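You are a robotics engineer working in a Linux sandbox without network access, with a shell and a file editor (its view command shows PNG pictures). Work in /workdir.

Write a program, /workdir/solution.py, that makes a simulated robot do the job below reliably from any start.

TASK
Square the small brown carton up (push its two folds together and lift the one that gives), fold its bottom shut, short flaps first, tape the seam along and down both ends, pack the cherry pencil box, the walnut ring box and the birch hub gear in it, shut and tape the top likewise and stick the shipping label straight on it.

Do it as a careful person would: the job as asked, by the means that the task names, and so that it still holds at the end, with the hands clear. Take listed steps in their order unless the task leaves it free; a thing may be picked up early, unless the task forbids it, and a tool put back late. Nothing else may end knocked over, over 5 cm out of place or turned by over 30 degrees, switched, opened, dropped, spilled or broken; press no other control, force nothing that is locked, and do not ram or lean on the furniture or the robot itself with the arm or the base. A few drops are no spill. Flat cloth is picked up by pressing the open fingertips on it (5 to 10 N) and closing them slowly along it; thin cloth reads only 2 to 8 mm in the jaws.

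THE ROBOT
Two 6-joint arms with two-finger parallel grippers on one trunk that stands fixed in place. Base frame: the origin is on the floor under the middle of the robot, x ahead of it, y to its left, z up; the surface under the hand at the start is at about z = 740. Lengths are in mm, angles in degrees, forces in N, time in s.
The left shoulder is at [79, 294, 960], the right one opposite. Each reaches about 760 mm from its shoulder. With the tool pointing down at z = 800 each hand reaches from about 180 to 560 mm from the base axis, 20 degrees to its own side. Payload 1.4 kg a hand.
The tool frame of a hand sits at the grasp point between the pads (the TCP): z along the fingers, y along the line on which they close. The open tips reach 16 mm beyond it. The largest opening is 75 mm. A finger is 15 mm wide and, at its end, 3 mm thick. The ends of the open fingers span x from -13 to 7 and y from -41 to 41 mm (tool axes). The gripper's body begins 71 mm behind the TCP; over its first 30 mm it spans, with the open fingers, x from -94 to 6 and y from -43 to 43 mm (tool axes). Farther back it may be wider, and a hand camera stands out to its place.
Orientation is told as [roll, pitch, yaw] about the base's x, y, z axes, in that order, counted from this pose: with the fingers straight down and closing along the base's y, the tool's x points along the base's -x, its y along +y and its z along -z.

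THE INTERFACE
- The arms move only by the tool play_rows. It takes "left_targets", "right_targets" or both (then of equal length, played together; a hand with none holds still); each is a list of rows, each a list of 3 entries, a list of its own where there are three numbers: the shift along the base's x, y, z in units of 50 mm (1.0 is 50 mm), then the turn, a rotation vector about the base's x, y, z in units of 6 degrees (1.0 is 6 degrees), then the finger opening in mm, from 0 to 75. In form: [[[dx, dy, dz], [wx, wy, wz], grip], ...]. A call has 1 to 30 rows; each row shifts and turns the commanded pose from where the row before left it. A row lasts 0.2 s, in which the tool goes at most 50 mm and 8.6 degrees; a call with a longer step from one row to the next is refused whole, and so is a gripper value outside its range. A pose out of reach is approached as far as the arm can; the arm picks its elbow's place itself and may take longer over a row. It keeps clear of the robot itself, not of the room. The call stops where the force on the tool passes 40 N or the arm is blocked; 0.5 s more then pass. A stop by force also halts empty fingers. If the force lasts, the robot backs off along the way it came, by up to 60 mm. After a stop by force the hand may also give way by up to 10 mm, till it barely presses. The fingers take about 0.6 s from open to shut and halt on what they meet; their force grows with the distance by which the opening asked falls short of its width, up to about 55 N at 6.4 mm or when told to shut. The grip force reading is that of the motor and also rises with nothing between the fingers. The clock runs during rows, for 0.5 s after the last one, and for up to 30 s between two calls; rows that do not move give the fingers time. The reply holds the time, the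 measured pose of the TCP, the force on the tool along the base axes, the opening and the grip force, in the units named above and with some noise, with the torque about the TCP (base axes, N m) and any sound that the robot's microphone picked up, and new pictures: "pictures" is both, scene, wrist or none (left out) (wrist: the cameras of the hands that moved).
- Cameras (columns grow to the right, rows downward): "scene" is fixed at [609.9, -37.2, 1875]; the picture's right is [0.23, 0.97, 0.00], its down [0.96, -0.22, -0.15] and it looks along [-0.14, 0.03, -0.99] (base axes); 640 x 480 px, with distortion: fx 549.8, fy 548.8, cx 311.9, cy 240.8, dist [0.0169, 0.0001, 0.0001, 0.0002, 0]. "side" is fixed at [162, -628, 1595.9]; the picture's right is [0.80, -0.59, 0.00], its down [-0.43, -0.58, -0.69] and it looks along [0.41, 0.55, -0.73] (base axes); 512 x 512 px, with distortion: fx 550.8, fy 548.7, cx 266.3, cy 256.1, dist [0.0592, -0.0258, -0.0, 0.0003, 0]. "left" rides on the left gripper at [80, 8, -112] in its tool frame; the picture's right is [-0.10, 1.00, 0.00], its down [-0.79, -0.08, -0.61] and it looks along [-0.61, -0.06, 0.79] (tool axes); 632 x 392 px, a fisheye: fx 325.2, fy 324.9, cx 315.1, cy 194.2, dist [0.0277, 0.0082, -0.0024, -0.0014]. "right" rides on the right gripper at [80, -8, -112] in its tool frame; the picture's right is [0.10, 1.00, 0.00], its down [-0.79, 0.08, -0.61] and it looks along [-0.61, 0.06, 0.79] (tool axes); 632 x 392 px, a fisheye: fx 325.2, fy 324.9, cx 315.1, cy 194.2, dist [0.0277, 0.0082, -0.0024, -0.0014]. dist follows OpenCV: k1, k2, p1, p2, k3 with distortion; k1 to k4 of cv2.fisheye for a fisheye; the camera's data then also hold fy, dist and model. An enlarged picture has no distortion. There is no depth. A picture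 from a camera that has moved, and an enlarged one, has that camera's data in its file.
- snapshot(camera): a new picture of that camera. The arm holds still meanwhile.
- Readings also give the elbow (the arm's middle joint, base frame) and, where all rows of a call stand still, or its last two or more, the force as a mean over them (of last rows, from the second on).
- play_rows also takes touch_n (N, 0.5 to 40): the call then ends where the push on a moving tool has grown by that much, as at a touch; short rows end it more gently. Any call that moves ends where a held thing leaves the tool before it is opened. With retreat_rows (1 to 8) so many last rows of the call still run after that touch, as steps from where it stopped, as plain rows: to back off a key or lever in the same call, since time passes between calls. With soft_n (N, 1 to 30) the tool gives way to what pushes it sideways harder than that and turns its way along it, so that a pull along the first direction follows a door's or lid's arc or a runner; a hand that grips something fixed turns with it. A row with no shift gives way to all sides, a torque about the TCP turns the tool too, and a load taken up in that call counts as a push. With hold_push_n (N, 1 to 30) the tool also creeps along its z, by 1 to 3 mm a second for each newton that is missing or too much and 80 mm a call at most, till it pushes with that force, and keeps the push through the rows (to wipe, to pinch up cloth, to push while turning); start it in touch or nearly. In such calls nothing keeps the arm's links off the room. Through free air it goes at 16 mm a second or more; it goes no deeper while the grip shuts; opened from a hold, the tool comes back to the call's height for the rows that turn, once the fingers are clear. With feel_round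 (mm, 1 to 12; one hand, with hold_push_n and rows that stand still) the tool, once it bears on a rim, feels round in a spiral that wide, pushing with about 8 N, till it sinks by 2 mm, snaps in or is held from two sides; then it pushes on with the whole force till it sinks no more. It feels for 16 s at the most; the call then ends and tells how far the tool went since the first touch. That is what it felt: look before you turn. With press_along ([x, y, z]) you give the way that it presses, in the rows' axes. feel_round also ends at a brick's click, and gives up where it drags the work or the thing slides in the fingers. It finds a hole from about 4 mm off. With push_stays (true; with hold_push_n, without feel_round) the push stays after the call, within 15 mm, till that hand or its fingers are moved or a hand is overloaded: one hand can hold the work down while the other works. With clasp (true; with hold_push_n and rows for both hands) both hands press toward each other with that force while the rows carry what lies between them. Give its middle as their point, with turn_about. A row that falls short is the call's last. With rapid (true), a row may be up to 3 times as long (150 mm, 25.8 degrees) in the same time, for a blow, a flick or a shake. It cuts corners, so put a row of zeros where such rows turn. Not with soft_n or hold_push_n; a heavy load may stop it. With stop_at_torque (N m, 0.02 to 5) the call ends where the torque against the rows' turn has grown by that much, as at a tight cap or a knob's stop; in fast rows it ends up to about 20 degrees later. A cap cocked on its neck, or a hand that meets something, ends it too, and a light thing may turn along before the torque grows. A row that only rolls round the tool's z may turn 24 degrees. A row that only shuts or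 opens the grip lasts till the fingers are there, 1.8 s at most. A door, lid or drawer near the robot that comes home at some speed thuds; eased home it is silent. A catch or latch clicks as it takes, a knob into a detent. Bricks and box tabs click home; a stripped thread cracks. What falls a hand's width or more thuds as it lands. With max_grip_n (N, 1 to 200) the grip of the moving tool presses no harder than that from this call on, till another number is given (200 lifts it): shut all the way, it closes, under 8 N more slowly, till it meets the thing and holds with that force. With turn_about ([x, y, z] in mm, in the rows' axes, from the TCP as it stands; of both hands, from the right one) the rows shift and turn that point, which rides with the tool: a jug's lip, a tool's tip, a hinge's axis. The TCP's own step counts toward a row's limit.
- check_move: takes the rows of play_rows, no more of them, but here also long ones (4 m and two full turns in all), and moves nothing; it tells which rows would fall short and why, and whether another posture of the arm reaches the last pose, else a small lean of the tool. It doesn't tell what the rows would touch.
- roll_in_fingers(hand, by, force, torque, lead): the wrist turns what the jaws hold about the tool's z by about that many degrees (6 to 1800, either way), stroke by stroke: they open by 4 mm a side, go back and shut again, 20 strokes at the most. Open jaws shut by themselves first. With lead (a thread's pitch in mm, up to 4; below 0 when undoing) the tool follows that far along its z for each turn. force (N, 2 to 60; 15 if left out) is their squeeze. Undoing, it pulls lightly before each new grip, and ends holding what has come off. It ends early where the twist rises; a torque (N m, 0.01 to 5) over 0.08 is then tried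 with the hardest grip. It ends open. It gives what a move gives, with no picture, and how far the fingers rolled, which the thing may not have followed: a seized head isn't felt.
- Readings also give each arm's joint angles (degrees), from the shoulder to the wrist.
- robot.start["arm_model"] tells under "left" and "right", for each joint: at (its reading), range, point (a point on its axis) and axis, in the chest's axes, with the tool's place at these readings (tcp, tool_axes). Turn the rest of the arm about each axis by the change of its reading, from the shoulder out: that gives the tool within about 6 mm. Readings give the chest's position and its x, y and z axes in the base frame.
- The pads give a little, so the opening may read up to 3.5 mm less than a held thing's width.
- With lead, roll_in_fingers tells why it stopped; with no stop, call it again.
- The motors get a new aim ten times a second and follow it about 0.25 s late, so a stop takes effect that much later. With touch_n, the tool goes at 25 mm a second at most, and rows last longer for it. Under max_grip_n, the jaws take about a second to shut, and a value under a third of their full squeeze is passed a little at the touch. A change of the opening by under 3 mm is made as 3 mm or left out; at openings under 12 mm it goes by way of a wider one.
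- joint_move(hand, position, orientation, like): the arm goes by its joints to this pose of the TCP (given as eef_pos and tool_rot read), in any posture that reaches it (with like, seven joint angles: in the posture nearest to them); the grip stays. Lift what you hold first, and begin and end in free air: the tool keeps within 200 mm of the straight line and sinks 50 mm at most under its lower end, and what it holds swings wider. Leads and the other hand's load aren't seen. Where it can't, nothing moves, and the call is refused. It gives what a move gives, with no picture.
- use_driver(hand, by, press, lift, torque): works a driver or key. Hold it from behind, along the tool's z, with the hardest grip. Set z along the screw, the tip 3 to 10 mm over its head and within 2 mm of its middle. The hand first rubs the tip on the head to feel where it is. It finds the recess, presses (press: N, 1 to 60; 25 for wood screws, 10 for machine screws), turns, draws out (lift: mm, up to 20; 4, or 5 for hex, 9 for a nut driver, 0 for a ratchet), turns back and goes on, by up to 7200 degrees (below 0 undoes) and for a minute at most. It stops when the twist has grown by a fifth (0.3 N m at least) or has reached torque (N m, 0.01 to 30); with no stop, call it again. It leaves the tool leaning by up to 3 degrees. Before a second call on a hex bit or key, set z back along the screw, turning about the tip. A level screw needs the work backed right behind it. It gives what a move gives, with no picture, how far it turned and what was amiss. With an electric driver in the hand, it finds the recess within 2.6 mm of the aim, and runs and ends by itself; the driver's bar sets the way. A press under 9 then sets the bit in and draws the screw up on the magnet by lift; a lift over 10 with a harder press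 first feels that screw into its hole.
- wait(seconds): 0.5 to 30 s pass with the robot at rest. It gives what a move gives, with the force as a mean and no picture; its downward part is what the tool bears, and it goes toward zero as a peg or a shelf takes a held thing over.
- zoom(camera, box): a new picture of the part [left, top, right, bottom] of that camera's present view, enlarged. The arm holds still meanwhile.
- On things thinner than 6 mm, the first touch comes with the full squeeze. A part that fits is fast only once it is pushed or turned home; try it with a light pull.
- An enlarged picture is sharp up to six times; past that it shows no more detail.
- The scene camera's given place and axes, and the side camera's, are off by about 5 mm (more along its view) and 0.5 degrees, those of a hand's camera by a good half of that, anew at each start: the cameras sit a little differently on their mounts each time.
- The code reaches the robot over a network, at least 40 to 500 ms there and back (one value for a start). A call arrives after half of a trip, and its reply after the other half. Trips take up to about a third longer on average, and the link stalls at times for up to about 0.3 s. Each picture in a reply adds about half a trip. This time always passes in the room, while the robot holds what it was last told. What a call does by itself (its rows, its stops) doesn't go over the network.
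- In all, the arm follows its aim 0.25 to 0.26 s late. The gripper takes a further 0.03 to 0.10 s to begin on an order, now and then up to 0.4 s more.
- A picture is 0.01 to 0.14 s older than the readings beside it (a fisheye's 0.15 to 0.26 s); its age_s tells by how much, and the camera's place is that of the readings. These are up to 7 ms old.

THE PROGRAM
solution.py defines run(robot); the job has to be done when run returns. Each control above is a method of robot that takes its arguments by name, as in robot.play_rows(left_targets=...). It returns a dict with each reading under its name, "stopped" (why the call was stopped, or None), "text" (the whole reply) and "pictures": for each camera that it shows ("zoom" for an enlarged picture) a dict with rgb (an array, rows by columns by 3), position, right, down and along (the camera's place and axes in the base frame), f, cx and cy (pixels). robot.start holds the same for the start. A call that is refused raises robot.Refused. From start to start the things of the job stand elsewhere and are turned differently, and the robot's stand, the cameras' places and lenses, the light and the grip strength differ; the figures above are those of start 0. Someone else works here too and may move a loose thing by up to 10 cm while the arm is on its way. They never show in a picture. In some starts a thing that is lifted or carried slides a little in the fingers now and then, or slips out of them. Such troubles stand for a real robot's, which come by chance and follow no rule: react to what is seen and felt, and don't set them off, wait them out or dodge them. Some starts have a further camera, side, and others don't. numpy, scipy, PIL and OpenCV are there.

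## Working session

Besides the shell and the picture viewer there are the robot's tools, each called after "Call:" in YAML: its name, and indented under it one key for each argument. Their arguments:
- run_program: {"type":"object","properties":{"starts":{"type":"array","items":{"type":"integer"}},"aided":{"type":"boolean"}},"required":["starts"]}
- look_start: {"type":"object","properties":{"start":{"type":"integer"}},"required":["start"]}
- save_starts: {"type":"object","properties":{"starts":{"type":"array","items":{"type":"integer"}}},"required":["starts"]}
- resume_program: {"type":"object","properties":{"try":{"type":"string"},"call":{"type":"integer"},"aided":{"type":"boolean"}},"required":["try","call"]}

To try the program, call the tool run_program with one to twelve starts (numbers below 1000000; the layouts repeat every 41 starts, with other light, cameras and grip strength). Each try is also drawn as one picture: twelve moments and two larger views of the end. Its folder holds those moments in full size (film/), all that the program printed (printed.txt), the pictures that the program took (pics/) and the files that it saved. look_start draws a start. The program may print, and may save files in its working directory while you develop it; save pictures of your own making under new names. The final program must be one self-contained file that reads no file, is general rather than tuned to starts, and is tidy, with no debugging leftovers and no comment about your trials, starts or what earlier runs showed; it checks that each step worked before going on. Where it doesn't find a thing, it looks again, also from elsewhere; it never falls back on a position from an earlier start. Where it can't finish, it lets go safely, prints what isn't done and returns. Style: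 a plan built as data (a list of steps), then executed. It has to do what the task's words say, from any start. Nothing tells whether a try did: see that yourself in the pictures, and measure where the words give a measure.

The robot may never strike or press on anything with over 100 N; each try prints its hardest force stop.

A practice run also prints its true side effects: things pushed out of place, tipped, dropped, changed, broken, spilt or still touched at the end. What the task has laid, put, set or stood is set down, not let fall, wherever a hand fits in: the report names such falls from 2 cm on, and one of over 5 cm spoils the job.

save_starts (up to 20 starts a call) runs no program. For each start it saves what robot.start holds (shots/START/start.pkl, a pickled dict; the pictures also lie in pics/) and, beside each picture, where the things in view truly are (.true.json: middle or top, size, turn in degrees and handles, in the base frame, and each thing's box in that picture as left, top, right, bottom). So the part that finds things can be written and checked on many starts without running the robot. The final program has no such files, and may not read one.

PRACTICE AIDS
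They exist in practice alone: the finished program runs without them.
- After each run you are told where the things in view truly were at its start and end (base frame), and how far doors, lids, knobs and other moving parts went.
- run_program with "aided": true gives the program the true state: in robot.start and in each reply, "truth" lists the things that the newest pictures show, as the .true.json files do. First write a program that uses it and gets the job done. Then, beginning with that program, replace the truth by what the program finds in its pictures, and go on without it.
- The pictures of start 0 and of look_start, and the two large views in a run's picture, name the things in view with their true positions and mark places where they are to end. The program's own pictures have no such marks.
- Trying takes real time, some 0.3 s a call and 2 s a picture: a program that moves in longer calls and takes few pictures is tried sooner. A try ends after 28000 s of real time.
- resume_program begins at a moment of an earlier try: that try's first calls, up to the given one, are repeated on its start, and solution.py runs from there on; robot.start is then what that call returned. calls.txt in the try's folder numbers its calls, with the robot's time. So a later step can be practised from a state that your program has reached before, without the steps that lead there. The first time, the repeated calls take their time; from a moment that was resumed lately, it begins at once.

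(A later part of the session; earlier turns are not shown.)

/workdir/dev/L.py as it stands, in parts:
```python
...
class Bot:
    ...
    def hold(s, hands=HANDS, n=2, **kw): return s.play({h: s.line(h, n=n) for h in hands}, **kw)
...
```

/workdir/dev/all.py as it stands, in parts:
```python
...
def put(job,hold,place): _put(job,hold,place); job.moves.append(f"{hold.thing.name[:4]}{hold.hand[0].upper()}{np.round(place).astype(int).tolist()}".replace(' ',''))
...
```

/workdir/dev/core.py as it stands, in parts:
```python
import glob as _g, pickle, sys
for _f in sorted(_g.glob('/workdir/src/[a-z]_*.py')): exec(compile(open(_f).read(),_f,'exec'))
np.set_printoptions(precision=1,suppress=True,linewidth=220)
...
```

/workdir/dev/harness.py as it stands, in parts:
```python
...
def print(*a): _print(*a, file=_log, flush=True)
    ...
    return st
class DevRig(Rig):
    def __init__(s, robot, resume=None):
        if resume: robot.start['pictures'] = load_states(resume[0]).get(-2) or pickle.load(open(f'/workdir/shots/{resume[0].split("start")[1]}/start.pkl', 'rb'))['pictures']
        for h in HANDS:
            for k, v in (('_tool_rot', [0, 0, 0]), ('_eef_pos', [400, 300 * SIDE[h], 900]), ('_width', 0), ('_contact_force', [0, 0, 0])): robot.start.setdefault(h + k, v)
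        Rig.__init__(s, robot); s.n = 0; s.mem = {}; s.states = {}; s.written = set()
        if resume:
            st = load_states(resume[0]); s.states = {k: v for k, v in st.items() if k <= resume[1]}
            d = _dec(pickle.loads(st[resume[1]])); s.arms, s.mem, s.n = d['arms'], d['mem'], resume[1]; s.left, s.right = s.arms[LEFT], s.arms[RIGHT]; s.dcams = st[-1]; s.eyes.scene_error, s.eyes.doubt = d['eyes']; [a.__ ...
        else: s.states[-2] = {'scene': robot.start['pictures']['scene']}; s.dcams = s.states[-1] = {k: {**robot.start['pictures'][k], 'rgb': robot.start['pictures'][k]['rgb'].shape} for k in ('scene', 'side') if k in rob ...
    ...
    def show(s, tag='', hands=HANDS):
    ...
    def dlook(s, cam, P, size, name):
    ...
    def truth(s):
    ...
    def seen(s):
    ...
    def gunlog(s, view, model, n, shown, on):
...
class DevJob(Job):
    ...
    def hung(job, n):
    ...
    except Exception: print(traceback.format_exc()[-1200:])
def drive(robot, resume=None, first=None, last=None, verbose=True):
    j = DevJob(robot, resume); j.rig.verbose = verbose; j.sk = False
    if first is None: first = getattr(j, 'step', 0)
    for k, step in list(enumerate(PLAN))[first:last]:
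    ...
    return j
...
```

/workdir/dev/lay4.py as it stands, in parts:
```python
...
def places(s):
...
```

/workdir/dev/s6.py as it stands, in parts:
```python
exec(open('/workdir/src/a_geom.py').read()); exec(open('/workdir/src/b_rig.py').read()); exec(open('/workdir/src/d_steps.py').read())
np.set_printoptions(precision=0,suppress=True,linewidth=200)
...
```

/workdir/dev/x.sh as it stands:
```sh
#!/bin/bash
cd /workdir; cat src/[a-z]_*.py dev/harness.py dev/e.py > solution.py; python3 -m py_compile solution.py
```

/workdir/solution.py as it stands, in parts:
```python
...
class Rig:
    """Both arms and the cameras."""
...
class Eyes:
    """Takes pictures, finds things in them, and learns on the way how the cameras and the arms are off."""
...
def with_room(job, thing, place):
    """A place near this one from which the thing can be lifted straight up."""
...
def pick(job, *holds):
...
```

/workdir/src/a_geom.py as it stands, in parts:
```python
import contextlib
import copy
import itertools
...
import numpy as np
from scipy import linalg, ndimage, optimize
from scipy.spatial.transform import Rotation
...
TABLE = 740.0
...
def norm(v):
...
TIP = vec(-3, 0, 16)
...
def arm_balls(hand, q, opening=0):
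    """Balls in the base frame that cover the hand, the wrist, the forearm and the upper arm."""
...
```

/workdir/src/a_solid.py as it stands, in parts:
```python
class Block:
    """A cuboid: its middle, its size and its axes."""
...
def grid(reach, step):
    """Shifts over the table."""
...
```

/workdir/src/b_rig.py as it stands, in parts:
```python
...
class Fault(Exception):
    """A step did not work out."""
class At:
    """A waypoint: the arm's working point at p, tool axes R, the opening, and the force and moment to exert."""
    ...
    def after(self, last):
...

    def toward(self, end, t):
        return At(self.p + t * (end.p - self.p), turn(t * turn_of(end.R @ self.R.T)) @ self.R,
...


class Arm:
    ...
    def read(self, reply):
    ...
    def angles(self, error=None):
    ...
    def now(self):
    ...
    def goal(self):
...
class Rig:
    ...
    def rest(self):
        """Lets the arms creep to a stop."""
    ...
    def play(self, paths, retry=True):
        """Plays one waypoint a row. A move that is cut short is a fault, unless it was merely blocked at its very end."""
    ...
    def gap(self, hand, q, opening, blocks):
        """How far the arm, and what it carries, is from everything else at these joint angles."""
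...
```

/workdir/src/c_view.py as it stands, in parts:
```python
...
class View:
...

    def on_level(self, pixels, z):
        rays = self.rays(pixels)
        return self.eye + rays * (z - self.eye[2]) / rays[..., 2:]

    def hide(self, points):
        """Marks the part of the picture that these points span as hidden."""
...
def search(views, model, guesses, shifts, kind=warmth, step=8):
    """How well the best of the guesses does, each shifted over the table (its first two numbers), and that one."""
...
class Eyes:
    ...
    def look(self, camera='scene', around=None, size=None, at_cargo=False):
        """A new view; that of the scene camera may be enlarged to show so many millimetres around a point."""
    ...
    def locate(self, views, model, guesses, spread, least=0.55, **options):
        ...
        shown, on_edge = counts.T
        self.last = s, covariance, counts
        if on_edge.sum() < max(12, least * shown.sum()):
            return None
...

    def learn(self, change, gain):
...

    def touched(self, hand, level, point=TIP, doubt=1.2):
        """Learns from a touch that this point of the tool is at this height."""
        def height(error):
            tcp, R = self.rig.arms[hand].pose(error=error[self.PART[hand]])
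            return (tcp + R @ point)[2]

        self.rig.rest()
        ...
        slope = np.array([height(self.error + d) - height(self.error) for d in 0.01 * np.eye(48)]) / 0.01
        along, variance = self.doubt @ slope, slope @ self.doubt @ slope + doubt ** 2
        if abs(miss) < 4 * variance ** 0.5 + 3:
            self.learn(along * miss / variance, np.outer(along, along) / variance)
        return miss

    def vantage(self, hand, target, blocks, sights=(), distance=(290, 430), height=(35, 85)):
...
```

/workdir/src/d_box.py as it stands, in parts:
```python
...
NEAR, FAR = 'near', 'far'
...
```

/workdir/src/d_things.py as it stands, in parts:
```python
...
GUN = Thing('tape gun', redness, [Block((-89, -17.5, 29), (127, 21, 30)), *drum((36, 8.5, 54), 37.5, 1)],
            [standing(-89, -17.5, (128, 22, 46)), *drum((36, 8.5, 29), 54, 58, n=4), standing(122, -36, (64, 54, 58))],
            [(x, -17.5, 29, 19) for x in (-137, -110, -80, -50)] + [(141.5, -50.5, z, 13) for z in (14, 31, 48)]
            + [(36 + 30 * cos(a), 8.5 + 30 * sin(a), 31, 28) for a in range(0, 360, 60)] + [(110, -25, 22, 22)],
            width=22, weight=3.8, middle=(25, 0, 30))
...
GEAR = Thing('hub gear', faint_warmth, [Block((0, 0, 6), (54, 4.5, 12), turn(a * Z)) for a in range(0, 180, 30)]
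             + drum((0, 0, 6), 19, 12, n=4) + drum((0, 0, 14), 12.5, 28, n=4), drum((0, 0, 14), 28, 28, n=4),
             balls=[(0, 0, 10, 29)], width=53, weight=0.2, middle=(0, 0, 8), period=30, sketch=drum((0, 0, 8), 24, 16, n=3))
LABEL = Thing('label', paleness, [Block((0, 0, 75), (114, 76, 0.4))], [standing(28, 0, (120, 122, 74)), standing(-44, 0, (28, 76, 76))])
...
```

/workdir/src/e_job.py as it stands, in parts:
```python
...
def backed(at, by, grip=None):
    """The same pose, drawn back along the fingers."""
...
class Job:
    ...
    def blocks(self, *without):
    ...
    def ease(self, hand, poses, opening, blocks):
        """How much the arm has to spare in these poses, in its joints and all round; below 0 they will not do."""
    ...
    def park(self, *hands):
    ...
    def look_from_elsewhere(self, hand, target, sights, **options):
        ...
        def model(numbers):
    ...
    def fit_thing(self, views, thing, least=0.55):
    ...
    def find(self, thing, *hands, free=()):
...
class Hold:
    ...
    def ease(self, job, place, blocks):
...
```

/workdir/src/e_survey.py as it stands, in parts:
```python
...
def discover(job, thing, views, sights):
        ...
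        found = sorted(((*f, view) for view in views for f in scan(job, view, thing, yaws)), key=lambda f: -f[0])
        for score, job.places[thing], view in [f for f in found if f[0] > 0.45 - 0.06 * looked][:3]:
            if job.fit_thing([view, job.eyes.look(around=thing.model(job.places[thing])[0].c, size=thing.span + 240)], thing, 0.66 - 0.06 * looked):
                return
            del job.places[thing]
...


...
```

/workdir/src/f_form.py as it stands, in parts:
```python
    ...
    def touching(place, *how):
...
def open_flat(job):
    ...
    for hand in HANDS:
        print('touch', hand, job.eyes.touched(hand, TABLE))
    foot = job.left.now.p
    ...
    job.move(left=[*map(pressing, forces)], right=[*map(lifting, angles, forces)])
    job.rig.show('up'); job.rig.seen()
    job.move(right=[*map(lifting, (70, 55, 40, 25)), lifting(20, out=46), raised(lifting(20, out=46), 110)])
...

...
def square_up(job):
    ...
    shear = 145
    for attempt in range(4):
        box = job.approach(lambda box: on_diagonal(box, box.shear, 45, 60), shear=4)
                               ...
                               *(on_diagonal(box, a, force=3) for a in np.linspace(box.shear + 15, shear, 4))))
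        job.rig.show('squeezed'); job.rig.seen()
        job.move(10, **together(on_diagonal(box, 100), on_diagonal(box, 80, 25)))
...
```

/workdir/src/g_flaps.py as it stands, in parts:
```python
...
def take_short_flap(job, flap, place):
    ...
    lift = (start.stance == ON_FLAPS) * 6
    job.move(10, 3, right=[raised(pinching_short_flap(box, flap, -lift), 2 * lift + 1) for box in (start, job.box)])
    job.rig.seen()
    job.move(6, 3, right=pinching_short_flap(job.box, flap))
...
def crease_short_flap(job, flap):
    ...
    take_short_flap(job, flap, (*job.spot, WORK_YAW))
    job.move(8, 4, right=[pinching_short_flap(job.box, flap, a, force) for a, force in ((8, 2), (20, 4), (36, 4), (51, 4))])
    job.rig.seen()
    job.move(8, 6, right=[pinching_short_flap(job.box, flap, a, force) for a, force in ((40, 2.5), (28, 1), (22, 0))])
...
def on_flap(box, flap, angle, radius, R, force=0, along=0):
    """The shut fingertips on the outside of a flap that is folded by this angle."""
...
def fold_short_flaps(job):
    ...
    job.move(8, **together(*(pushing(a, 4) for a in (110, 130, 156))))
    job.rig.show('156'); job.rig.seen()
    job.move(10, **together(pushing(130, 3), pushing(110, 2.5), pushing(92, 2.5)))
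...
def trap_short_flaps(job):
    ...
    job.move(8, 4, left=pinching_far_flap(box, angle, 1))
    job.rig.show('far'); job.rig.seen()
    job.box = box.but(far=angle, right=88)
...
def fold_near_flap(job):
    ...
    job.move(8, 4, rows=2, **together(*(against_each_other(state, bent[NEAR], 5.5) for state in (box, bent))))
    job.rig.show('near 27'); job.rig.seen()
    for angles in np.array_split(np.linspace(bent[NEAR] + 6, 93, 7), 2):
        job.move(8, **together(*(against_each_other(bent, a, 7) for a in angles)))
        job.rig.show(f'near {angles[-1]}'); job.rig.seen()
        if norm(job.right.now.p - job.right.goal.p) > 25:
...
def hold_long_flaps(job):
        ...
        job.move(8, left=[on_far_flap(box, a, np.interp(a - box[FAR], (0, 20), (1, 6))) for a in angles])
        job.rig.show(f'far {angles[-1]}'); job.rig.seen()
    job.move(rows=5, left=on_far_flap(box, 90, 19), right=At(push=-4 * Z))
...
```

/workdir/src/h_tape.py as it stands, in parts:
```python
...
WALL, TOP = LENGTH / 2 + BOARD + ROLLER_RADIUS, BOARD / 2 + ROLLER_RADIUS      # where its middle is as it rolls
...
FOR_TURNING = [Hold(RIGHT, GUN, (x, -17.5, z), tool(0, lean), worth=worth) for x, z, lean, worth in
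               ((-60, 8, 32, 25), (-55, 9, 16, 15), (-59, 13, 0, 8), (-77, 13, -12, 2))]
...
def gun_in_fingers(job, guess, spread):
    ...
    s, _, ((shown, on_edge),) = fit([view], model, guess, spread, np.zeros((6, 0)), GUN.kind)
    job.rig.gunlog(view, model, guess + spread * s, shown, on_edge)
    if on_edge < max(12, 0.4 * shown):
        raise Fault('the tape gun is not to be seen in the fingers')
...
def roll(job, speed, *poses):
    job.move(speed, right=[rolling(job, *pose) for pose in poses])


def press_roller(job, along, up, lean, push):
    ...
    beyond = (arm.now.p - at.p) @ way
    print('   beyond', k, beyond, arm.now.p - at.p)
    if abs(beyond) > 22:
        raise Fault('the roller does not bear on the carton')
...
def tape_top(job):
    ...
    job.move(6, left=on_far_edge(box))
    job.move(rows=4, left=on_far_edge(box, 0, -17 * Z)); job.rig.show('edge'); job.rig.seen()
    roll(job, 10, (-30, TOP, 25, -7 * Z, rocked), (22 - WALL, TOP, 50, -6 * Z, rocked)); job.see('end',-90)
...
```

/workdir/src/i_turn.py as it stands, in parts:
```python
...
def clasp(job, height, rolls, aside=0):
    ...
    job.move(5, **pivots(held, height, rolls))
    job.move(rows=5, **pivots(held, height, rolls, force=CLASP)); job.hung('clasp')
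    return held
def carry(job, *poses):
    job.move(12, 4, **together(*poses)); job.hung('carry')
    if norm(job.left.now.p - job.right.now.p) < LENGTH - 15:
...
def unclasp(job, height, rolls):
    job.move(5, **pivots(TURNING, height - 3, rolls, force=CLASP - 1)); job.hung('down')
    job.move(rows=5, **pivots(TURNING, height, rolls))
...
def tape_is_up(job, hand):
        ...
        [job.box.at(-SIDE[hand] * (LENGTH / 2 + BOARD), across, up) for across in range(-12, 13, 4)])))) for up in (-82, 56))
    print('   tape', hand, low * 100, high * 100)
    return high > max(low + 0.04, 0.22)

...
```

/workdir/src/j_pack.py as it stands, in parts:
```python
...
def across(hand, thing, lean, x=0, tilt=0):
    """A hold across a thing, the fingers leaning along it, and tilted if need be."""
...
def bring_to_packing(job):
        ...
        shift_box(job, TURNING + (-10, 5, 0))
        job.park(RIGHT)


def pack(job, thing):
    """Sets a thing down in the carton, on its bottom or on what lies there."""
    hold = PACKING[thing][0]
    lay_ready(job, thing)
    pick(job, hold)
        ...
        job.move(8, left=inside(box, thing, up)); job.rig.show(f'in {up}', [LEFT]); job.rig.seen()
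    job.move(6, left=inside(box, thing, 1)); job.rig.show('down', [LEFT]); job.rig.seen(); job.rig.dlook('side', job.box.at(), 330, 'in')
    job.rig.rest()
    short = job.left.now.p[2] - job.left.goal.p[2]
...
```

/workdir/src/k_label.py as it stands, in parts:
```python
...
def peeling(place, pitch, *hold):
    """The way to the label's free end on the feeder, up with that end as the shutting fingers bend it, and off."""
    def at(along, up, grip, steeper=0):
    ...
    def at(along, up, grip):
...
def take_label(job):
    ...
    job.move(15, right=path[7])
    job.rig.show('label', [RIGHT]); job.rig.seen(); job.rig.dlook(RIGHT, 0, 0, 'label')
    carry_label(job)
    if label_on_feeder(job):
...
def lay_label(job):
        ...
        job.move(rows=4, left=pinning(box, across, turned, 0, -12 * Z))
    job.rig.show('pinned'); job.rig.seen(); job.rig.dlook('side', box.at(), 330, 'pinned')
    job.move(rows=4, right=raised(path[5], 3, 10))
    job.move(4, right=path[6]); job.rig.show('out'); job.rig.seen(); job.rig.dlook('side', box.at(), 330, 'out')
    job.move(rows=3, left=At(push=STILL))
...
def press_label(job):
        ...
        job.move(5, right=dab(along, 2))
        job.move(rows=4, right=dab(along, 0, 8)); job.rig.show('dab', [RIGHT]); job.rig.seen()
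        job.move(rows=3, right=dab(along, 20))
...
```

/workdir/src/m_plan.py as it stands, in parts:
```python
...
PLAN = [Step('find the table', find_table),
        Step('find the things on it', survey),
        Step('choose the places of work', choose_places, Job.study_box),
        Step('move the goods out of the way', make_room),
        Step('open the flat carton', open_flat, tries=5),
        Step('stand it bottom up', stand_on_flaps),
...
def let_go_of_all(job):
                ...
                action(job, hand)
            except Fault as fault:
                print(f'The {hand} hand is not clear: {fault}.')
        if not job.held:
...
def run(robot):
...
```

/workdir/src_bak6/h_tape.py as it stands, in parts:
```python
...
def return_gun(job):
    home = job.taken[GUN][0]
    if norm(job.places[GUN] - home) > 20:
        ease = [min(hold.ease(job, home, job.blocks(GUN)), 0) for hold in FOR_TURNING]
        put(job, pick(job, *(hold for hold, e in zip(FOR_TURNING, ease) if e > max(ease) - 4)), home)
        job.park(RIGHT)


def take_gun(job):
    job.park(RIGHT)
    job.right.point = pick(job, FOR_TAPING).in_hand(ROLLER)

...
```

```bash
cd /workdir; cp -r src src_bak13_debug; python3 - <<'E'
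import re,glob
def sub(f,a,b,n=1):
    f='src/'+f; s=open(f).read(); assert s.count(a)==n,(f,a,s.count(a)); open(f,'w').write(s.replace(a,b))
R='job.rig.rest()'
sub('c_view.py',"        self.last = s, covariance, counts\n","")
sub('c_view.py',"            self.learn(along * miss / variance, np.outer(along, along) / variance)\n        return miss\n","            self.learn(along * miss / variance, np.outer(along, along) / variance)\n")
sub('c_view.py',"def touched(self, hand, level, point=TIP, doubt=1.2):\n        \"\"\"Learns from a touch that this point of the tool is at this height.\"\"\"","def touched(self, hand, level):\n        \"\"\"Learns from a touch that the fingertips are at this height.\"\"\"")
sub('c_view.py',"(tcp + R @ point)[2]","(tcp + R @ TIP)[2]")
sub('c_view.py',"slope @ self.doubt @ slope + doubt ** 2","slope @ self.doubt @ slope + 1.2 ** 2")
sub('f_form.py',"print('touch', hand, job.eyes.touched(hand, TABLE))","job.eyes.touched(hand, TABLE)")
sub('f_form.py',"job.rig.show('up'); job.rig.seen()",R)
sub('f_form.py',"job.rig.show('squeezed'); job.rig.seen()",R)
sub('g_flaps.py',"(51, 4))])\n    job.rig.seen()","(51, 4))])\n    "+R)
sub('g_flaps.py',"(start, job.box)])\n    job.rig.seen()","(start, job.box)])\n    "+R)
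sub('g_flaps.py',"job.rig.show('156'); job.rig.seen()",R)
sub('g_flaps.py',"job.rig.show('far'); job.rig.seen()",R)
sub('g_flaps.py',"job.rig.show('near 27'); job.rig.seen()",R)
sub('g_flaps.py',"job.rig.show(f'near {angles[-1]}'); job.rig.seen()",R)
sub('g_flaps.py',"job.rig.show(f'far {angles[-1]}'); job.rig.seen()",R)
sub('h_tape.py',"    job.rig.gunlog(view, model, guess + spread * s, shown, on_edge)\n","")
sub('h_tape.py',"    print('   beyond', k, beyond, arm.now.p - at.p)\n","")
sub('h_tape.py',"for pose in poses])\n","for pose in poses])\n    "+R+"\n")
sub('h_tape.py',"; job.rig.show('edge'); job.rig.seen()","\n    "+R)
sub('i_turn.py',"; job.hung('clasp')","\n    "+R)
sub('i_turn.py',"; job.hung('carry')","\n    "+R)
sub('i_turn.py',"; job.hung('down')","\n    "+R)
sub('i_turn.py',"    print('   tape', hand, low * 100, high * 100)\n","")
sub('k_label.py',"    job.rig.show('label', [RIGHT]); job.rig.seen(); job.rig.dlook(RIGHT, 0, 0, 'label')\n","    "+R+"\n")
sub('k_label.py',"job.rig.show('pinned'); job.rig.seen(); job.rig.dlook('side', box.at(), 330, 'pinned')",R)
sub('k_label.py',"; job.rig.show('out'); job.rig.seen(); job.rig.dlook('side', box.at(), 330, 'out')","\n    "+R)
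sub('k_label.py',"; job.rig.show('dab', [RIGHT]); job.rig.seen()","\n        "+R)
sub('j_pack.py',"; job.rig.dlook('side', job.box.at(), 330, 'in')","")
for f in sorted(glob.glob('src/*.py')):
    out=[]
    for l in open(f).read().split('\n'):
        l0=l
        l=re.sub(r"; job\.(rig\.show|rig\.seen|see|where)\([^;]*\)(?=;|$)","",l)
        if re.fullmatch(r"\s*job\.rig\.(show|seen)\(.*\)",l): continue
        out.append(l)
    open(f,'w').write('\n'.join(out))
E
grep -n ";" src/*.py | grep -v '"""\|#' | cut -c1-200; diff -r src_bak13_debug src | grep '^[<>]' | cut -c1-170 | grep '^>' ; awk 'length>130' src/*.py | wc -l
```

```text
src/m_plan.py:114:            print('Not done: ' + '; '.join(step.text for step in PLAN[done:]) + '.')
>     def touched(self, hand, level):
>         """Learns from a touch that the fingertips are at this height."""
>             return (tcp + R @ TIP)[2]
>         along, variance = self.doubt @ slope, slope @ self.doubt @ slope + 1.2 ** 2
>         job.move(rows=4, **touching(places[0], 0, -7 * Z))
>         job.move(10, **together(*map(dragging, places, places[1:])))
>                 job.move(10, **{hand: At(job.arms[hand].goal.p + np.clip(lag, -20, 20)) for hand, lag in lags.items()})
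>         job.eyes.touched(hand, TABLE)
>     job.rig.rest()
>         job.rig.rest()
>     job.rig.rest()
>     job.rig.rest()
>     job.rig.rest()
>     job.rig.rest()
>     job.rig.rest()
>         job.rig.rest()
>         job.rig.rest()
>     job.rig.rest()
>     roll(job, 6, (WALL, 7 - LEG, 0, push, rocked), (WALL, -7, 0, push, rocked))
>     roll(job, 5, (WALL + 1, 6), (WALL - 7, TOP + 2), (WALL - 21, TOP + 2))
>     roll(job, 8, (WALL - 28, TOP, 0, -7 * Z, rocked), (45, TOP, 0, -9 * Z, rocked))
>     job.move(rows=4, left=on_far_edge(box, 0, -17 * Z))
>     job.rig.rest()
>     roll(job, 10, (-30, TOP, 25, -7 * Z, rocked), (22 - WALL, TOP, 50, -6 * Z, rocked))
>     roll(job, 5, (7 - WALL, TOP + 2, 55), (-WALL - 3, 5, 55), (-WALL - 2, -10, 55))
>     rocked = press_roller(job, -WALL, -10, 55, push)
>     roll(job, 6, (-WALL, -17, 55, push, rocked), (-WALL, -LEG, 55, push, rocked))
>         roll(job, 6, (-WALL, -LEG - 2, lean + 20, 2.5 * u), (-WALL - 3, -LEG - 3, lean + 11, u), (-WALL - 12, -LEG - 3, lean, STILL))
>             roll(job, 12, (-WALL - 35, 0, 15))
>     job.move(rows=5, **pivots(held, height, rolls, force=CLASP))
>     job.rig.rest()
>     job.move(12, 4, **together(*poses))
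>     job.rig.rest()
>     job.move(5, **pivots(TURNING, height - 3, rolls, force=CLASP - 1))
>     job.rig.rest()
>         job.move(8, left=inside(box, thing, up))
>     job.move(6, left=inside(box, thing, 1))
>     job.move(10, left=inside(box, thing, 185))
>     job.move(rows=5, right=At(grip=0))
>     job.rig.rest()
>     job.rig.rest()
>     job.move(4, right=path[6])
>     job.rig.rest()
>         job.move(rows=4, right=dab(along, 0, 8))
>         job.rig.rest()
22
```

```bash
cd /workdir; awk 'length>130 {print FILENAME":"FNR": "$0}' src/*.py; echo; awk 'length>120' src/*.py | wc -l; python3 -m pyflakes --version 2>&1 | head -1
```

```text
src/b_rig.py:211:                 if retry and 'blocked' in reply['stopped'] and all(norm(self.arms[hand].now.p - goals[hand].p) < 35 for hand in paths):
src/b_rig.py:212:                     gentler = {hand: At(push=at.push * min(1, 14 / (norm(at.push[:3]) + 1e-6))).after(at) for hand, at in goals.items()}
src/b_rig.py:213:                     return self.play({hand: [self.arms[hand].goal.toward(at, t) for t in (0.5, 1, 1)] for hand, at in gentler.items()}, False)
src/d_things.py:48: LABEL = Thing('label', paleness, [Block((0, 0, 75), (114, 76, 0.4))], [standing(28, 0, (120, 122, 74)), standing(-44, 0, (28, 76, 76))])
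src/d_things.py:50:                     balls=[(182.5 * x / 6, 122.5 * y / 4, 4, 4) for x in range(-6, 7) for y in range(-4, 5) if abs(x) == 6 or abs(y) == 4])
src/d_things.py:52:                 [Block((x, 0, 130), (4, 424, 304), turn(lean * Y)) for x, lean in ((-21, 30), (76, -10))] + [standing(3, 0, (198, 424, 10))])
src/e_job.py:110:         guesses = [place] + [search([self.eyes.updated(view)], thing.model, turned, grid(130, 5), thing.kind, 5)[1] for view in views]
src/e_survey.py:10:         found = [search(some, thing.model, guesses, grid(reach, 13), thing.kind, 13)[1] for some in (views, views[:1], views[1:3])]
src/e_survey.py:35:     return [search([view], thing.rough, [vec(*tile.mean(0)[:2], a) for a in yaws], tile - tile.mean(0), thing.kind, step) for tile in tiles]
src/e_survey.py:43:             views.append(job.look_from_elsewhere(hand, target, sights.setdefault((x, y), []), distance=(400, 560), height=(45, 85)))
src/e_survey.py:54:             if job.fit_thing([view, job.eyes.look(around=thing.model(job.places[thing])[0].c, size=thing.span + 240)], thing, 0.66 - 0.06 * looked):
src/f_form.py:22:     steps = np.array([off * LEVEL + aside + a * np.clip(off[2], -42, 42) * Z for aside in grid(90, 15) for a in np.linspace(0, 1, 7)])
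src/f_form.py:37:         return {hand: At(at.p, at.R, push=4 * ways[hand] / max(norm(ways[hand]), 2) - 7 * Z) for hand, at in touching(place).items()}
src/g_flaps.py:109:     return on_flap(box, NEAR, angle, radius or np.interp(angle, (0, 30, 90), (61, 56, 57)), R, force, np.interp(angle, (40, 90), (0, 15)))
src/h_tape.py:168:         roll(job, 6, (-WALL, -LEG - 2, lean + 20, 2.5 * u), (-WALL - 3, -LEG - 3, lean + 11, u), (-WALL - 12, -LEG - 3, lean, STILL))
src/j_pack.py:18: PACKING = {GEAR: (across(LEFT, GEAR, 35), (77, 28), 14),                # the hold, the fingertips' place in the carton, their tilt
src/j_pack.py:54:             if (job.margin(balls[:, :3]).min() > 55 and hold.ease(job, place, blocks) > 0 and min(block.gap(balls) for block in blocks) > 35
src/k_label.py:17:     return [backed(at(-44, 25, 34, 7), 60), backed(bending[0], 35), *bending, at(-34, 30, 0, 7), at(-18, 65, 0, 17), at(-18, 130, 0, 17)]
src/k_label.py:37:     return max((min(job.ease(RIGHT, peeling(job.places[LABEL], pitch, *hold), 30, job.blocks(LABEL)), 8) - 0.1 * abs(pitch - 26), pitch)
src/k_label.py:45:         apart = gap_between(arm_balls(RIGHT, job.right.joints(path[5]), 10) * (1, 1, 1, 1.5), arm_balls(LEFT, job.left.joints(pin)))
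src/k_label.py:127:         guesses = [search([view], model, [job.label + a * Z for a in range(-30, 31, 6)], grid(80, 5), paleness, 5)[1] for view in views]
src/m_plan.py:11:     job.opening_place = roomiest([*FLAT_CARTON.balls, *fingers], (435, -50, -85), range(410, 436, 5), range(-100, 61, 10), (0.3, 0.05, 0))

67
python3.13: No module named pyflakes
```

```bash
cd /workdir; python3 - <<'E'
def sub(f,a,b,n=1):
    f='src/'+f; s=open(f).read(); assert s.count(a)==n,(f,a,s.count(a)); open(f,'w').write(s.replace(a,b))
sub('a_geom.py','import contextlib\n','''"""Forms a flat carton, tapes its bottom, packs three things into it, tapes its top and labels it.

The job is the list PLAN at the end of this file; run() carries it out step by step. Everything is found by
fitting its outline to pictures, which also tells how far the soft arms are from where they read.
Lengths are in mm, angles in degrees, forces in N, all in the base frame unless other axes are named."""

import contextlib
''')
sub('b_rig.py','''                if retry and 'blocked' in reply['stopped'] and all(norm(self.arms[hand].now.p - goals[hand].p) < 35 for hand in paths):
                    gentler = {hand: At(push=at.push * min(1, 14 / (norm(at.push[:3]) + 1e-6))).after(at) for hand, at in goals.items()}
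                    return self.play({hand: [self.arms[hand].goal.toward(at, t) for t in (0.5, 1, 1)] for hand, at in gentler.items()}, False)
''','''                nearly_there = all(norm(self.arms[hand].now.p - goals[hand].p) < 35 for hand in paths)
                if retry and nearly_there and 'blocked' in reply['stopped']:
                    return self.play({hand: [self.arms[hand].goal.toward(at.gentler(14), t) for t in (0.5, 1, 1)]
                                      for hand, at in goals.items()}, False)
''')
sub('b_rig.py','''    def toward(self, end, t):''','''    def gentler(self, most):
        return At(self.p, self.R, self.grip, self.push * min(1, most / (norm(self.push[:3]) + 1e-6)))

    def toward(self, end, t):''')
sub('d_things.py','''[Block((0, 0, 75), (114, 76, 0.4))], [standing''','''[Block((0, 0, 75), (114, 76, 0.4))],
              [standing''')
sub('d_things.py','''4, 4) for x in range(-6, 7) for y in range(-4, 5) if abs''','''4, 4)
                           for x in range(-6, 7) for y in range(-4, 5) if abs''')
sub('d_things.py','''(76, -10))] + [standing''','''(76, -10))]
                + [standing''')
sub('e_job.py','''grid(130, 5), thing.kind, 5)[1] for view in views]''','''grid(130, 5), thing.kind, 5)[1]
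                             for view in views]''')
sub('e_survey.py','''thing.kind, 13)[1] for some in''','''thing.kind, 13)[1]
                 for some in''')
sub('e_survey.py','''thing.kind, step) for tile in tiles]''','''thing.kind, step)
            for tile in tiles]''')
sub('e_survey.py','''            views.append(job.look_from_elsewhere(hand, target, sights.setdefault((x, y), []), distance=(400, 560), height=(45, 85)))
''','''            earlier = sights.setdefault((x, y), [])
            views.append(job.look_from_elsewhere(hand, target, earlier, distance=(400, 560), height=(45, 85)))
''')
sub('e_survey.py','''        for score, job.places[thing], view in [f for f in found if f[0] > 0.45 - 0.06 * looked][:3]:
            if job.fit_thing([view, job.eyes.look(around=thing.model(job.places[thing])[0].c, size=thing.span + 240)], thing, 0.66 - 0.06 * looked):
''','''        for _, place, view in [f for f in found if f[0] > 0.45 - 0.06 * looked][:3]:
            job.places[thing], closer = place, job.eyes.look(around=thing.model(place)[0].c, size=thing.span + 240)
            if job.fit_thing([view, closer], thing, 0.66 - 0.06 * looked):
''')
sub('f_form.py','''42) * Z for aside in''','''42) * Z
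                      for aside in''')
sub('f_form.py','''- 7 * Z) for hand, at in touching(place).items()}''','''- 7 * Z)
                for hand, at in touching(place).items()}''')
sub('g_flaps.py','''    return on_flap(box, NEAR, angle, radius or np.interp(angle, (0, 30, 90), (61, 56, 57)), R, force,''','''    radius = radius or np.interp(angle, (0, 30, 90), (61, 56, 57))
    return on_flap(box, NEAR, angle, radius, R, force,''')
sub('h_tape.py','''lean + 11, u), (-WALL - 12''','''lean + 11, u),
             (-WALL - 12''')
sub('j_pack.py','''PACKING = {GEAR: (across(LEFT, GEAR, 35), (77, 28), 14),                # the hold, the fingertips' place in the carton, their tilt''','''PACKING = {GEAR: (across(LEFT, GEAR, 35), (77, 28), 14),        # the hold, the fingertips' place in the carton, their tilt''')
sub('j_pack.py','''> 0 and min(block.gap(balls) for block in blocks) > 35
                    and (hand''','''> 0
                    and min(block.gap(balls) for block in blocks) > 35 and (hand''')
sub('k_label.py','''    return [backed(at(-44, 25, 34, 7), 60), backed(bending[0], 35), *bending, at(''','''    return [backed(at(-44, 25, 34, 7), 60), backed(bending[0], 35), *bending,
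            at(''')
sub('k_label.py','''    return max((min(job.ease(RIGHT, peeling(job.places[LABEL], pitch, *hold), 30, job.blocks(LABEL)), 8) - 0.1 * abs(pitch - 26), pitch)
               for pitch in range(7, 43, 7))
''','''    def ease(pitch):
        path = peeling(job.places[LABEL], pitch, *hold)
        return min(job.ease(RIGHT, path, 30, job.blocks(LABEL)), 8) - 0.1 * abs(pitch - 26)

    return max((ease(pitch), pitch) for pitch in range(7, 43, 7))
''')
sub('k_label.py','''(1, 1, 1, 1.5), arm_balls(LEFT''','''(1, 1, 1, 1.5),
                            arm_balls(LEFT''')
sub('k_label.py','''        guesses = [search([view], model, [job.label + a * Z for a in range(-30, 31, 6)], grid(80, 5), paleness, 5)[1] for view in views]
''','''        turned = [job.label + a * Z for a in range(-30, 31, 6)]
        guesses = [search([view], model, turned, grid(80, 5), paleness, 5)[1] for view in views]
''')
sub('m_plan.py','''(435, -50, -85), range(410, 436, 5),''','''(435, -50, -85),
                                 range(410, 436, 5),''')
sub('m_plan.py','''        except Fault as fault:
            print(f'Could not''','''        except (Fault, ValueError) as fault:
            print(f'Could not''')
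sub('h_tape.py','''        job.park(RIGHT)


def slipped_gun''','''        job.park(RIGHT)
    off = job.find(GUN, free=[RIGHT]) - home
    if norm(off[:2]) > 25 or abs(off[2]) > 15:
        raise Fault('the tape gun does not lie at its place')


def slipped_gun''')
E
awk 'length>130 {print FILENAME":"FNR": "$0}' src/*.py; grep -n "def return_gun" -A12 src/h_tape.py; cat dev/all.py | head -60; tail -3 src/a_geom.py; head -3 src/a_solid.py
```

```text
38:def return_gun(job):
39-    home = with_room(job, GUN, job.taken[GUN][0])
40-    if norm(job.places[GUN] - job.taken[GUN][0]) > 20:
41-        ease = [min(hold.ease(job, home, job.blocks(GUN)), 0) for hold in FOR_TURNING]
42-        put(job, pick(job, *(hold for hold, e in zip(FOR_TURNING, ease) if e > max(ease) - 4)), home)
43-        job.park(RIGHT)
44-    off = job.find(GUN, free=[RIGHT]) - home
45-    if norm(off[:2]) > 25 or abs(off[2]) > 15:
46-        raise Fault('the tape gun does not lie at its place')
47-
48-
49-def slipped_gun(slip):
50-    """The hold for taping once the gun has shifted and tipped in the fingers; as it tips it also slides out a little."""
# kinematic dry run of the whole plan on all layouts
exec(open('/workdir/dev/k.py').read())
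import traceback,time
LAY=pickle.load(open('/workdir/dev/lay.pkl','rb')); P_=print
class FR: Refused=RuntimeError
def forearm_gap(a,b): return np.minimum(gap_between(a[...,:33,:],b[...,33:,:]),gap_between(a[...,30:,:],b))
def edge_balls(blocks): return np.vstack([np.c_[b.points(np.array(list(itertools.product((-1,-.5,0,.5,1),(0,),(-1,0,1))))),np.full(15,1.5)] for b in blocks])
class WRig(Rig):
    def __init__(s): Rig.__init__(s,FR); s.log={}; s.n=0; s.tag=''; s.eyes.touched=lambda *a:0; s.eyes.look=lambda *a,**k:None; s.rows=0; s.heard=type('H',(set,),dict(clear=lambda s:0,discard=lambda s,x:0,__contains__=lambda h,x: x=='rip' or s.tag=='cut_tape'))()
    def rest(s): pass
    def settle(s,*a,**k): pass
    show=seen=dlook=keep=lambda *a,**k: None
    def note(s,k,v): r=s.log.setdefault(s.tag,{}); r[k]=min(r.get(k,999),int(v))
    def play(s,paths,pictures='none',**kw):
        B={}; j=s.job; free=traceback.extract_stack()[-2].name=='glide'; s.rows+=len(next(iter(paths.values())))+3
        for h in HANDS:
            a=s.arms[h]; path=paths.get(h,[a.goal]); q=np.array([a.joints(at) for at in path]); B[h]=b=arm_balls(h,q,path[-1].grip)
            if h in paths:
                m=np.minimum(q-LIMITS[:,0],LIMITS[:,1]-q).min(0)
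                if m.min()<3: s.note(f'{h[0]}J{m.argmin()+1}',m.min())
                if m.min()<-3: raise Fault('reach')
                if (g:=gap_to_trunk(b).min())<12: s.note(h[0]+'trunk',g)
                if a.cargo is not None: b=np.concatenate([b,placed(a.cargo,*forward(h,q)[:2])],-2)
                fr=[f.name for f in traceback.extract_stack()]
                for t,p in [*j.places.items()]+[(None,None)]*(j.table is not None):
                    if t is not None and (t is getattr(j,'last',None) and {'grasp','pick','put'}&set(fr) or t is LABEL and 'take_label' in fr and not free): continue
                    if (g:=min(x.gap(b).min() for x in (t.blocks(p) if t else j.walls())))<10: s.note(h[0]+':'+(t.name[:4] if t else 'wall'),g)
                a.q,a.grip,a.push=q[-1],path[-1].grip,path[-1].push; a.give=0*a.give; a.reading=forward(h,a.q)[:2]; a.width=max(a.grip,2.6)
        if not free and s.tag!='fold_short_flaps' and (g:=forearm_gap(B[LEFT],B[RIGHT]).min())<40: s.note('fore',g)
        if j.box.shear>5:
            for t,p in j.places.items():
                if (g:=min(x.gap(edge_balls(j.box.plates())) for x in t.blocks(p)))<10: s.note('C:'+t.name[:4],g)
        return {'stopped':None,'text':''}
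class WJob(Job):
    def fit_box(s,*a,**k):
        if 'fold_near_flap' in [f.name for f in traceback.extract_stack()] and k.get('near')==7: s.box=s.box.but(near=28); s.right.q=s.right.joints(on_near_flap(s.box,28)); s.right.reading=forward(RIGHT,s.right.q)[:2]
        return True
    def fit_thing(s,v,t,least=0): s.last=t; return not least
    def seek(s,name,fits,*a):
        if name!='label' or s.label is None: fits([])
    see=where=hung=lambda *a: None
tape_is_up=lambda *a:0; holds_it=lambda *a:True; import os; gun_in_fingers=lambda job,guess,spread: guess+(0,0,0,float(os.environ.get("SLIP",0))*(spread[3]>1))
_put=put
def put(job,hold,place): _put(job,hold,place); job.moves.append(f"{hold.thing.name[:4]}{hold.hand[0].upper()}{np.round(place).astype(int).tolist()}".replace(' ',''))
def dry(s,steps=None):
    global print
    FR.start=pickle.load(open(f'/workdir/shots/{s}/start.pkl','rb')); j=WJob(WRig()); j.rig.job=j; L=LAY[s]; j.table=L['table']; j.box=Box(L['box'],LYING); j.moves=[]
    j.places={t:L[t.name] for t in (PLACARD,GUN,LABEL,*ITEMS)}; print=lambda *a:None; err=''; t=time.time()
    try:
        j.park(*HANDS); j.rig.log={}
        for st in PLAN[2:steps]:
            for a in st.actions: j.rig.tag=getattr(a,'func',a).__name__; a(j)
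    except Fault as e: err=f'FAULT {j.rig.tag}: {e}'
    finally: print=P_
    if j.label_hold: err+=f' LBL {j.label_hold} {way_to_take(j,j.label_hold)[0]:.0f},{way_to_take(j,j.label_hold)[1]} {way_to_lay(j,j.label_hold)[0]:.0f},{way_to_lay(j,j.label_hold)[1]}'
    return f"{s:2d} {j.opening_place.astype(int).tolist()[:2]}{j.spot.astype(int).tolist()} {' '.join(m for k,m in enumerate(j.moves) if m[:4]!='tape' or all(x[:4]!='tape' for x in j.moves[:k]))} | "+' | '.join(k+' '+' '.join(f'{a}={b}' for a,b in v.items()) for k,v in j.rig.log.items())+' '+err
if __name__=='__main__':
    import multiprocessing as mp
    with mp.get_context('fork').Pool(2) as p:
        for r in p.imap(dry,list(map(int,sys.argv[1:])) or range(40)): print(r,flush=True)
        gap = np.minimum(gap, (d - r - balls[..., 3]).min(-1))
    return gap



class Block:
```

```bash
cd /workdir; python3 - <<'E'
def sub(f,a,b,n=1):
    s=open(f).read(); assert s.count(a)==n,(f,a,s.count(a)); open(f,'w').write(s.replace(a,b))
sub('src/h_tape.py','''    home = with_room(job, GUN, job.taken[GUN][0])
    if norm(job.places[GUN] - job.taken[GUN][0]) > 20:
        ease = [min(hold.ease(job, home, job.blocks(GUN)), 0) for hold in FOR_TURNING]
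        put(job, pick(job, *(hold for hold, e in zip(FOR_TURNING, ease) if e > max(ease) - 4)), home)
        job.park(RIGHT)
    off = job.find(GUN, free=[RIGHT]) - home
    if norm(off[:2]) > 25 or abs(off[2]) > 15:
        raise Fault('the tape gun does not lie at its place')
''','''    home = job.taken[GUN][0]
    place = with_room(job, GUN, home)
    if norm(job.places[GUN] - home) > 20:
        ease = [min(hold.ease(job, place, job.blocks(GUN)), 0) for hold in FOR_TURNING]
        put(job, pick(job, *(hold for hold, e in zip(FOR_TURNING, ease) if e > max(ease) - 4)), place)
        job.park(RIGHT)
    if norm(job.find(GUN, free=[RIGHT]) - (home, place)).min() > 20:
        raise Fault('the tape gun does not lie at its place')
    job.park(RIGHT)
''')
# harness: hooks instead of calls in the source
h='dev/harness.py'
sub(h,'''class DevRig(Rig):
''','''_fit = fit
def fit(*a, **k):
    r = _fit(*a, **k); FITS.append(r); del FITS[:-60]; return r
FITS = []
_locate = Eyes.locate
def _dlocate(s, *a, **k):
    FITS.clear(); r = _locate(s, *a, **k); s.last = max(FITS, key=lambda f: f[2].sum(0) @ (-0.5, 1) - f[0] @ f[0] / 2); return r
Eyes.locate = _dlocate
_gif = gun_in_fingers
def gun_in_fingers(job, guess, spread):
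    r = _gif(job, guess, spread); print(f'[{job.rig.n}] gun in hand', r, FITS[-1][2], [(x['tilt'], x['yaw']) for k, x in job.rig.truth().items() if 'tape gun' in k]); return r
SNAP = ('crease_short_flap', 'take_short_flap', 'fold_short_flaps', 'trap_short_flaps', 'fold_near_flap', 'hold_long_flaps', 'square_up', 'open_flat', 'carry', 'roll', 'press_roller', 'pack', 'lay_label', 'take_label', 'tape_top')
class DevRig(Rig):
    snap = False
    def rest(s):
        was = s.rested; Rig.rest(s); who = sys._getframe(1).f_code.co_name
        if not was and who in SNAP:
            s.show(f'{who}:{sys._getframe(1 + (who in ("roll", "carry", "press_roller"))).f_lineno}')
            if s.snap: s.seen()
''')
sub(h,"def drive(robot, resume=None, first=None, last=None, verbose=True):\n    j = DevJob(robot, resume);","def drive(robot, resume=None, first=None, last=None, verbose=True, snap=False):\n    j = DevJob(robot, resume); j.rig.snap = snap;")
E
cat > dev/final.sh <<'E'
#!/bin/bash
cd /workdir; python3 - <<'P'
import glob,re
s=''.join(open(f).read() for f in sorted(glob.glob('src/[a-z]_*.py')))
s=re.sub(r'\n+(# -{20,} )',r'\n\n\n\1',s); s=re.sub(r'\n{4,}','\n\n\n',s).rstrip()+'\n'
open('solution.py','w').write(s)
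P
python3 -m py_compile solution.py; wc -l solution.py; md5sum solution.py
E
chmod +x dev/final.sh; cat dev/core.py | head; bash dev/x.sh; python3 dev/all.py | cut -c1-300 | sed 's/^\(..\)[^|]*|/\1 |/' | grep FAULT; bash dev/final.sh
python3 - <<'E'
# unused names
import ast,re
s=open('/workdir/solution.py').read(); t=ast.parse(s)
names=set()
for n in ast.walk(t):
    if isinstance(n,(ast.FunctionDef,ast.ClassDef)): names.add(n.name)
    if isinstance(n,ast.Name) and isinstance(n.ctx,ast.Store): names.add(n.id)
    if isinstance(n,ast.Attribute) and isinstance(n.ctx,ast.Store): names.add(n.attr)
    if isinstance(n,ast.arg): names.add(n.arg)
    if isinstance(n,ast.alias): names.add(n.asname or n.name)
print([x for x in names if len(re.findall(r'\b'+re.escape(x)+r'\b',s))<2])
for f in ast.walk(t):
    if isinstance(f,ast.FunctionDef):
        st={n.id for n in ast.walk(f) if isinstance(n,ast.Name) and isinstance(n.ctx,ast.Store)}|{a.arg for a in f.args.args}
        ld={n.id for n in ast.walk(f) if isinstance(n,ast.Name) and isinstance(n.ctx,ast.Load)}
        if st-ld-{'_','self'}: print(f.name,st-ld-{'_','self'})
E
```

```text
import glob as _g, pickle, sys
for _f in sorted(_g.glob('/workdir/src/[a-z]_*.py')): exec(compile(open(_f).read(),_f,'exec'))
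np.set_printoptions(precision=1,suppress=True,linewidth=220)
def draw(view,blocks,others=(),scale=1,col=(0,255,0),im=None):
    if im is None: im=cv2.resize(view.rgb[:,:,::-1].astype(np.uint8),None,fx=scale,fy=scale,interpolation=cv2.INTER_CUBIC)
    for p in outline(view,blocks)[2]: cv2.circle(im,tuple(int(round(((v+.5)*scale-.5)*8)) for v in p),8,col,-1,cv2.LINE_AA,3)
    return im
def montage(ims,cols,fn='/workdir/dev/t.png'):
    h=max(i.shape[0] for i in ims); w=max(i.shape[1] for i in ims); M=np.zeros((h*((len(ims)+cols-1)//cols),w*cols,3),np.uint8)
    for k,i in enumerate(ims): M[k//cols*h:k//cols*h+i.shape[0],k%cols*w:k%cols*w+i.shape[1]]=i
13 | make_room lJ4=-23 FAULT make_room: reach
2401 solution.py
0e377751e679a5eca98fe7c5b4dedcae  solution.py
['__getitem__', 'on_level', 'optimize']
square_up {'attempt'}
```

```bash
cd /workdir; python3 - <<'E'
def sub(f,a,b,n=1):
    s=open(f).read(); assert s.count(a)==n,(f,a,s.count(a)); open(f,'w').write(s.replace(a,b))
sub('src/a_geom.py','linalg, ndimage, optimize','linalg, ndimage')
sub('src/f_form.py','for attempt in range(4)','for _ in range(4)')
sub('src/c_view.py','''    def on_level(self, pixels, z):
        rays = self.rays(pixels)
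        return self.eye + rays * (z - self.eye[2]) / rays[..., 2:]

''','')
E
bash dev/final.sh; cp -r src src_bak14; cp solution.py final_v1.py
```

```text
2397 solution.py
5f3db8574cfca2c3986a30fb43a80868  solution.py
```

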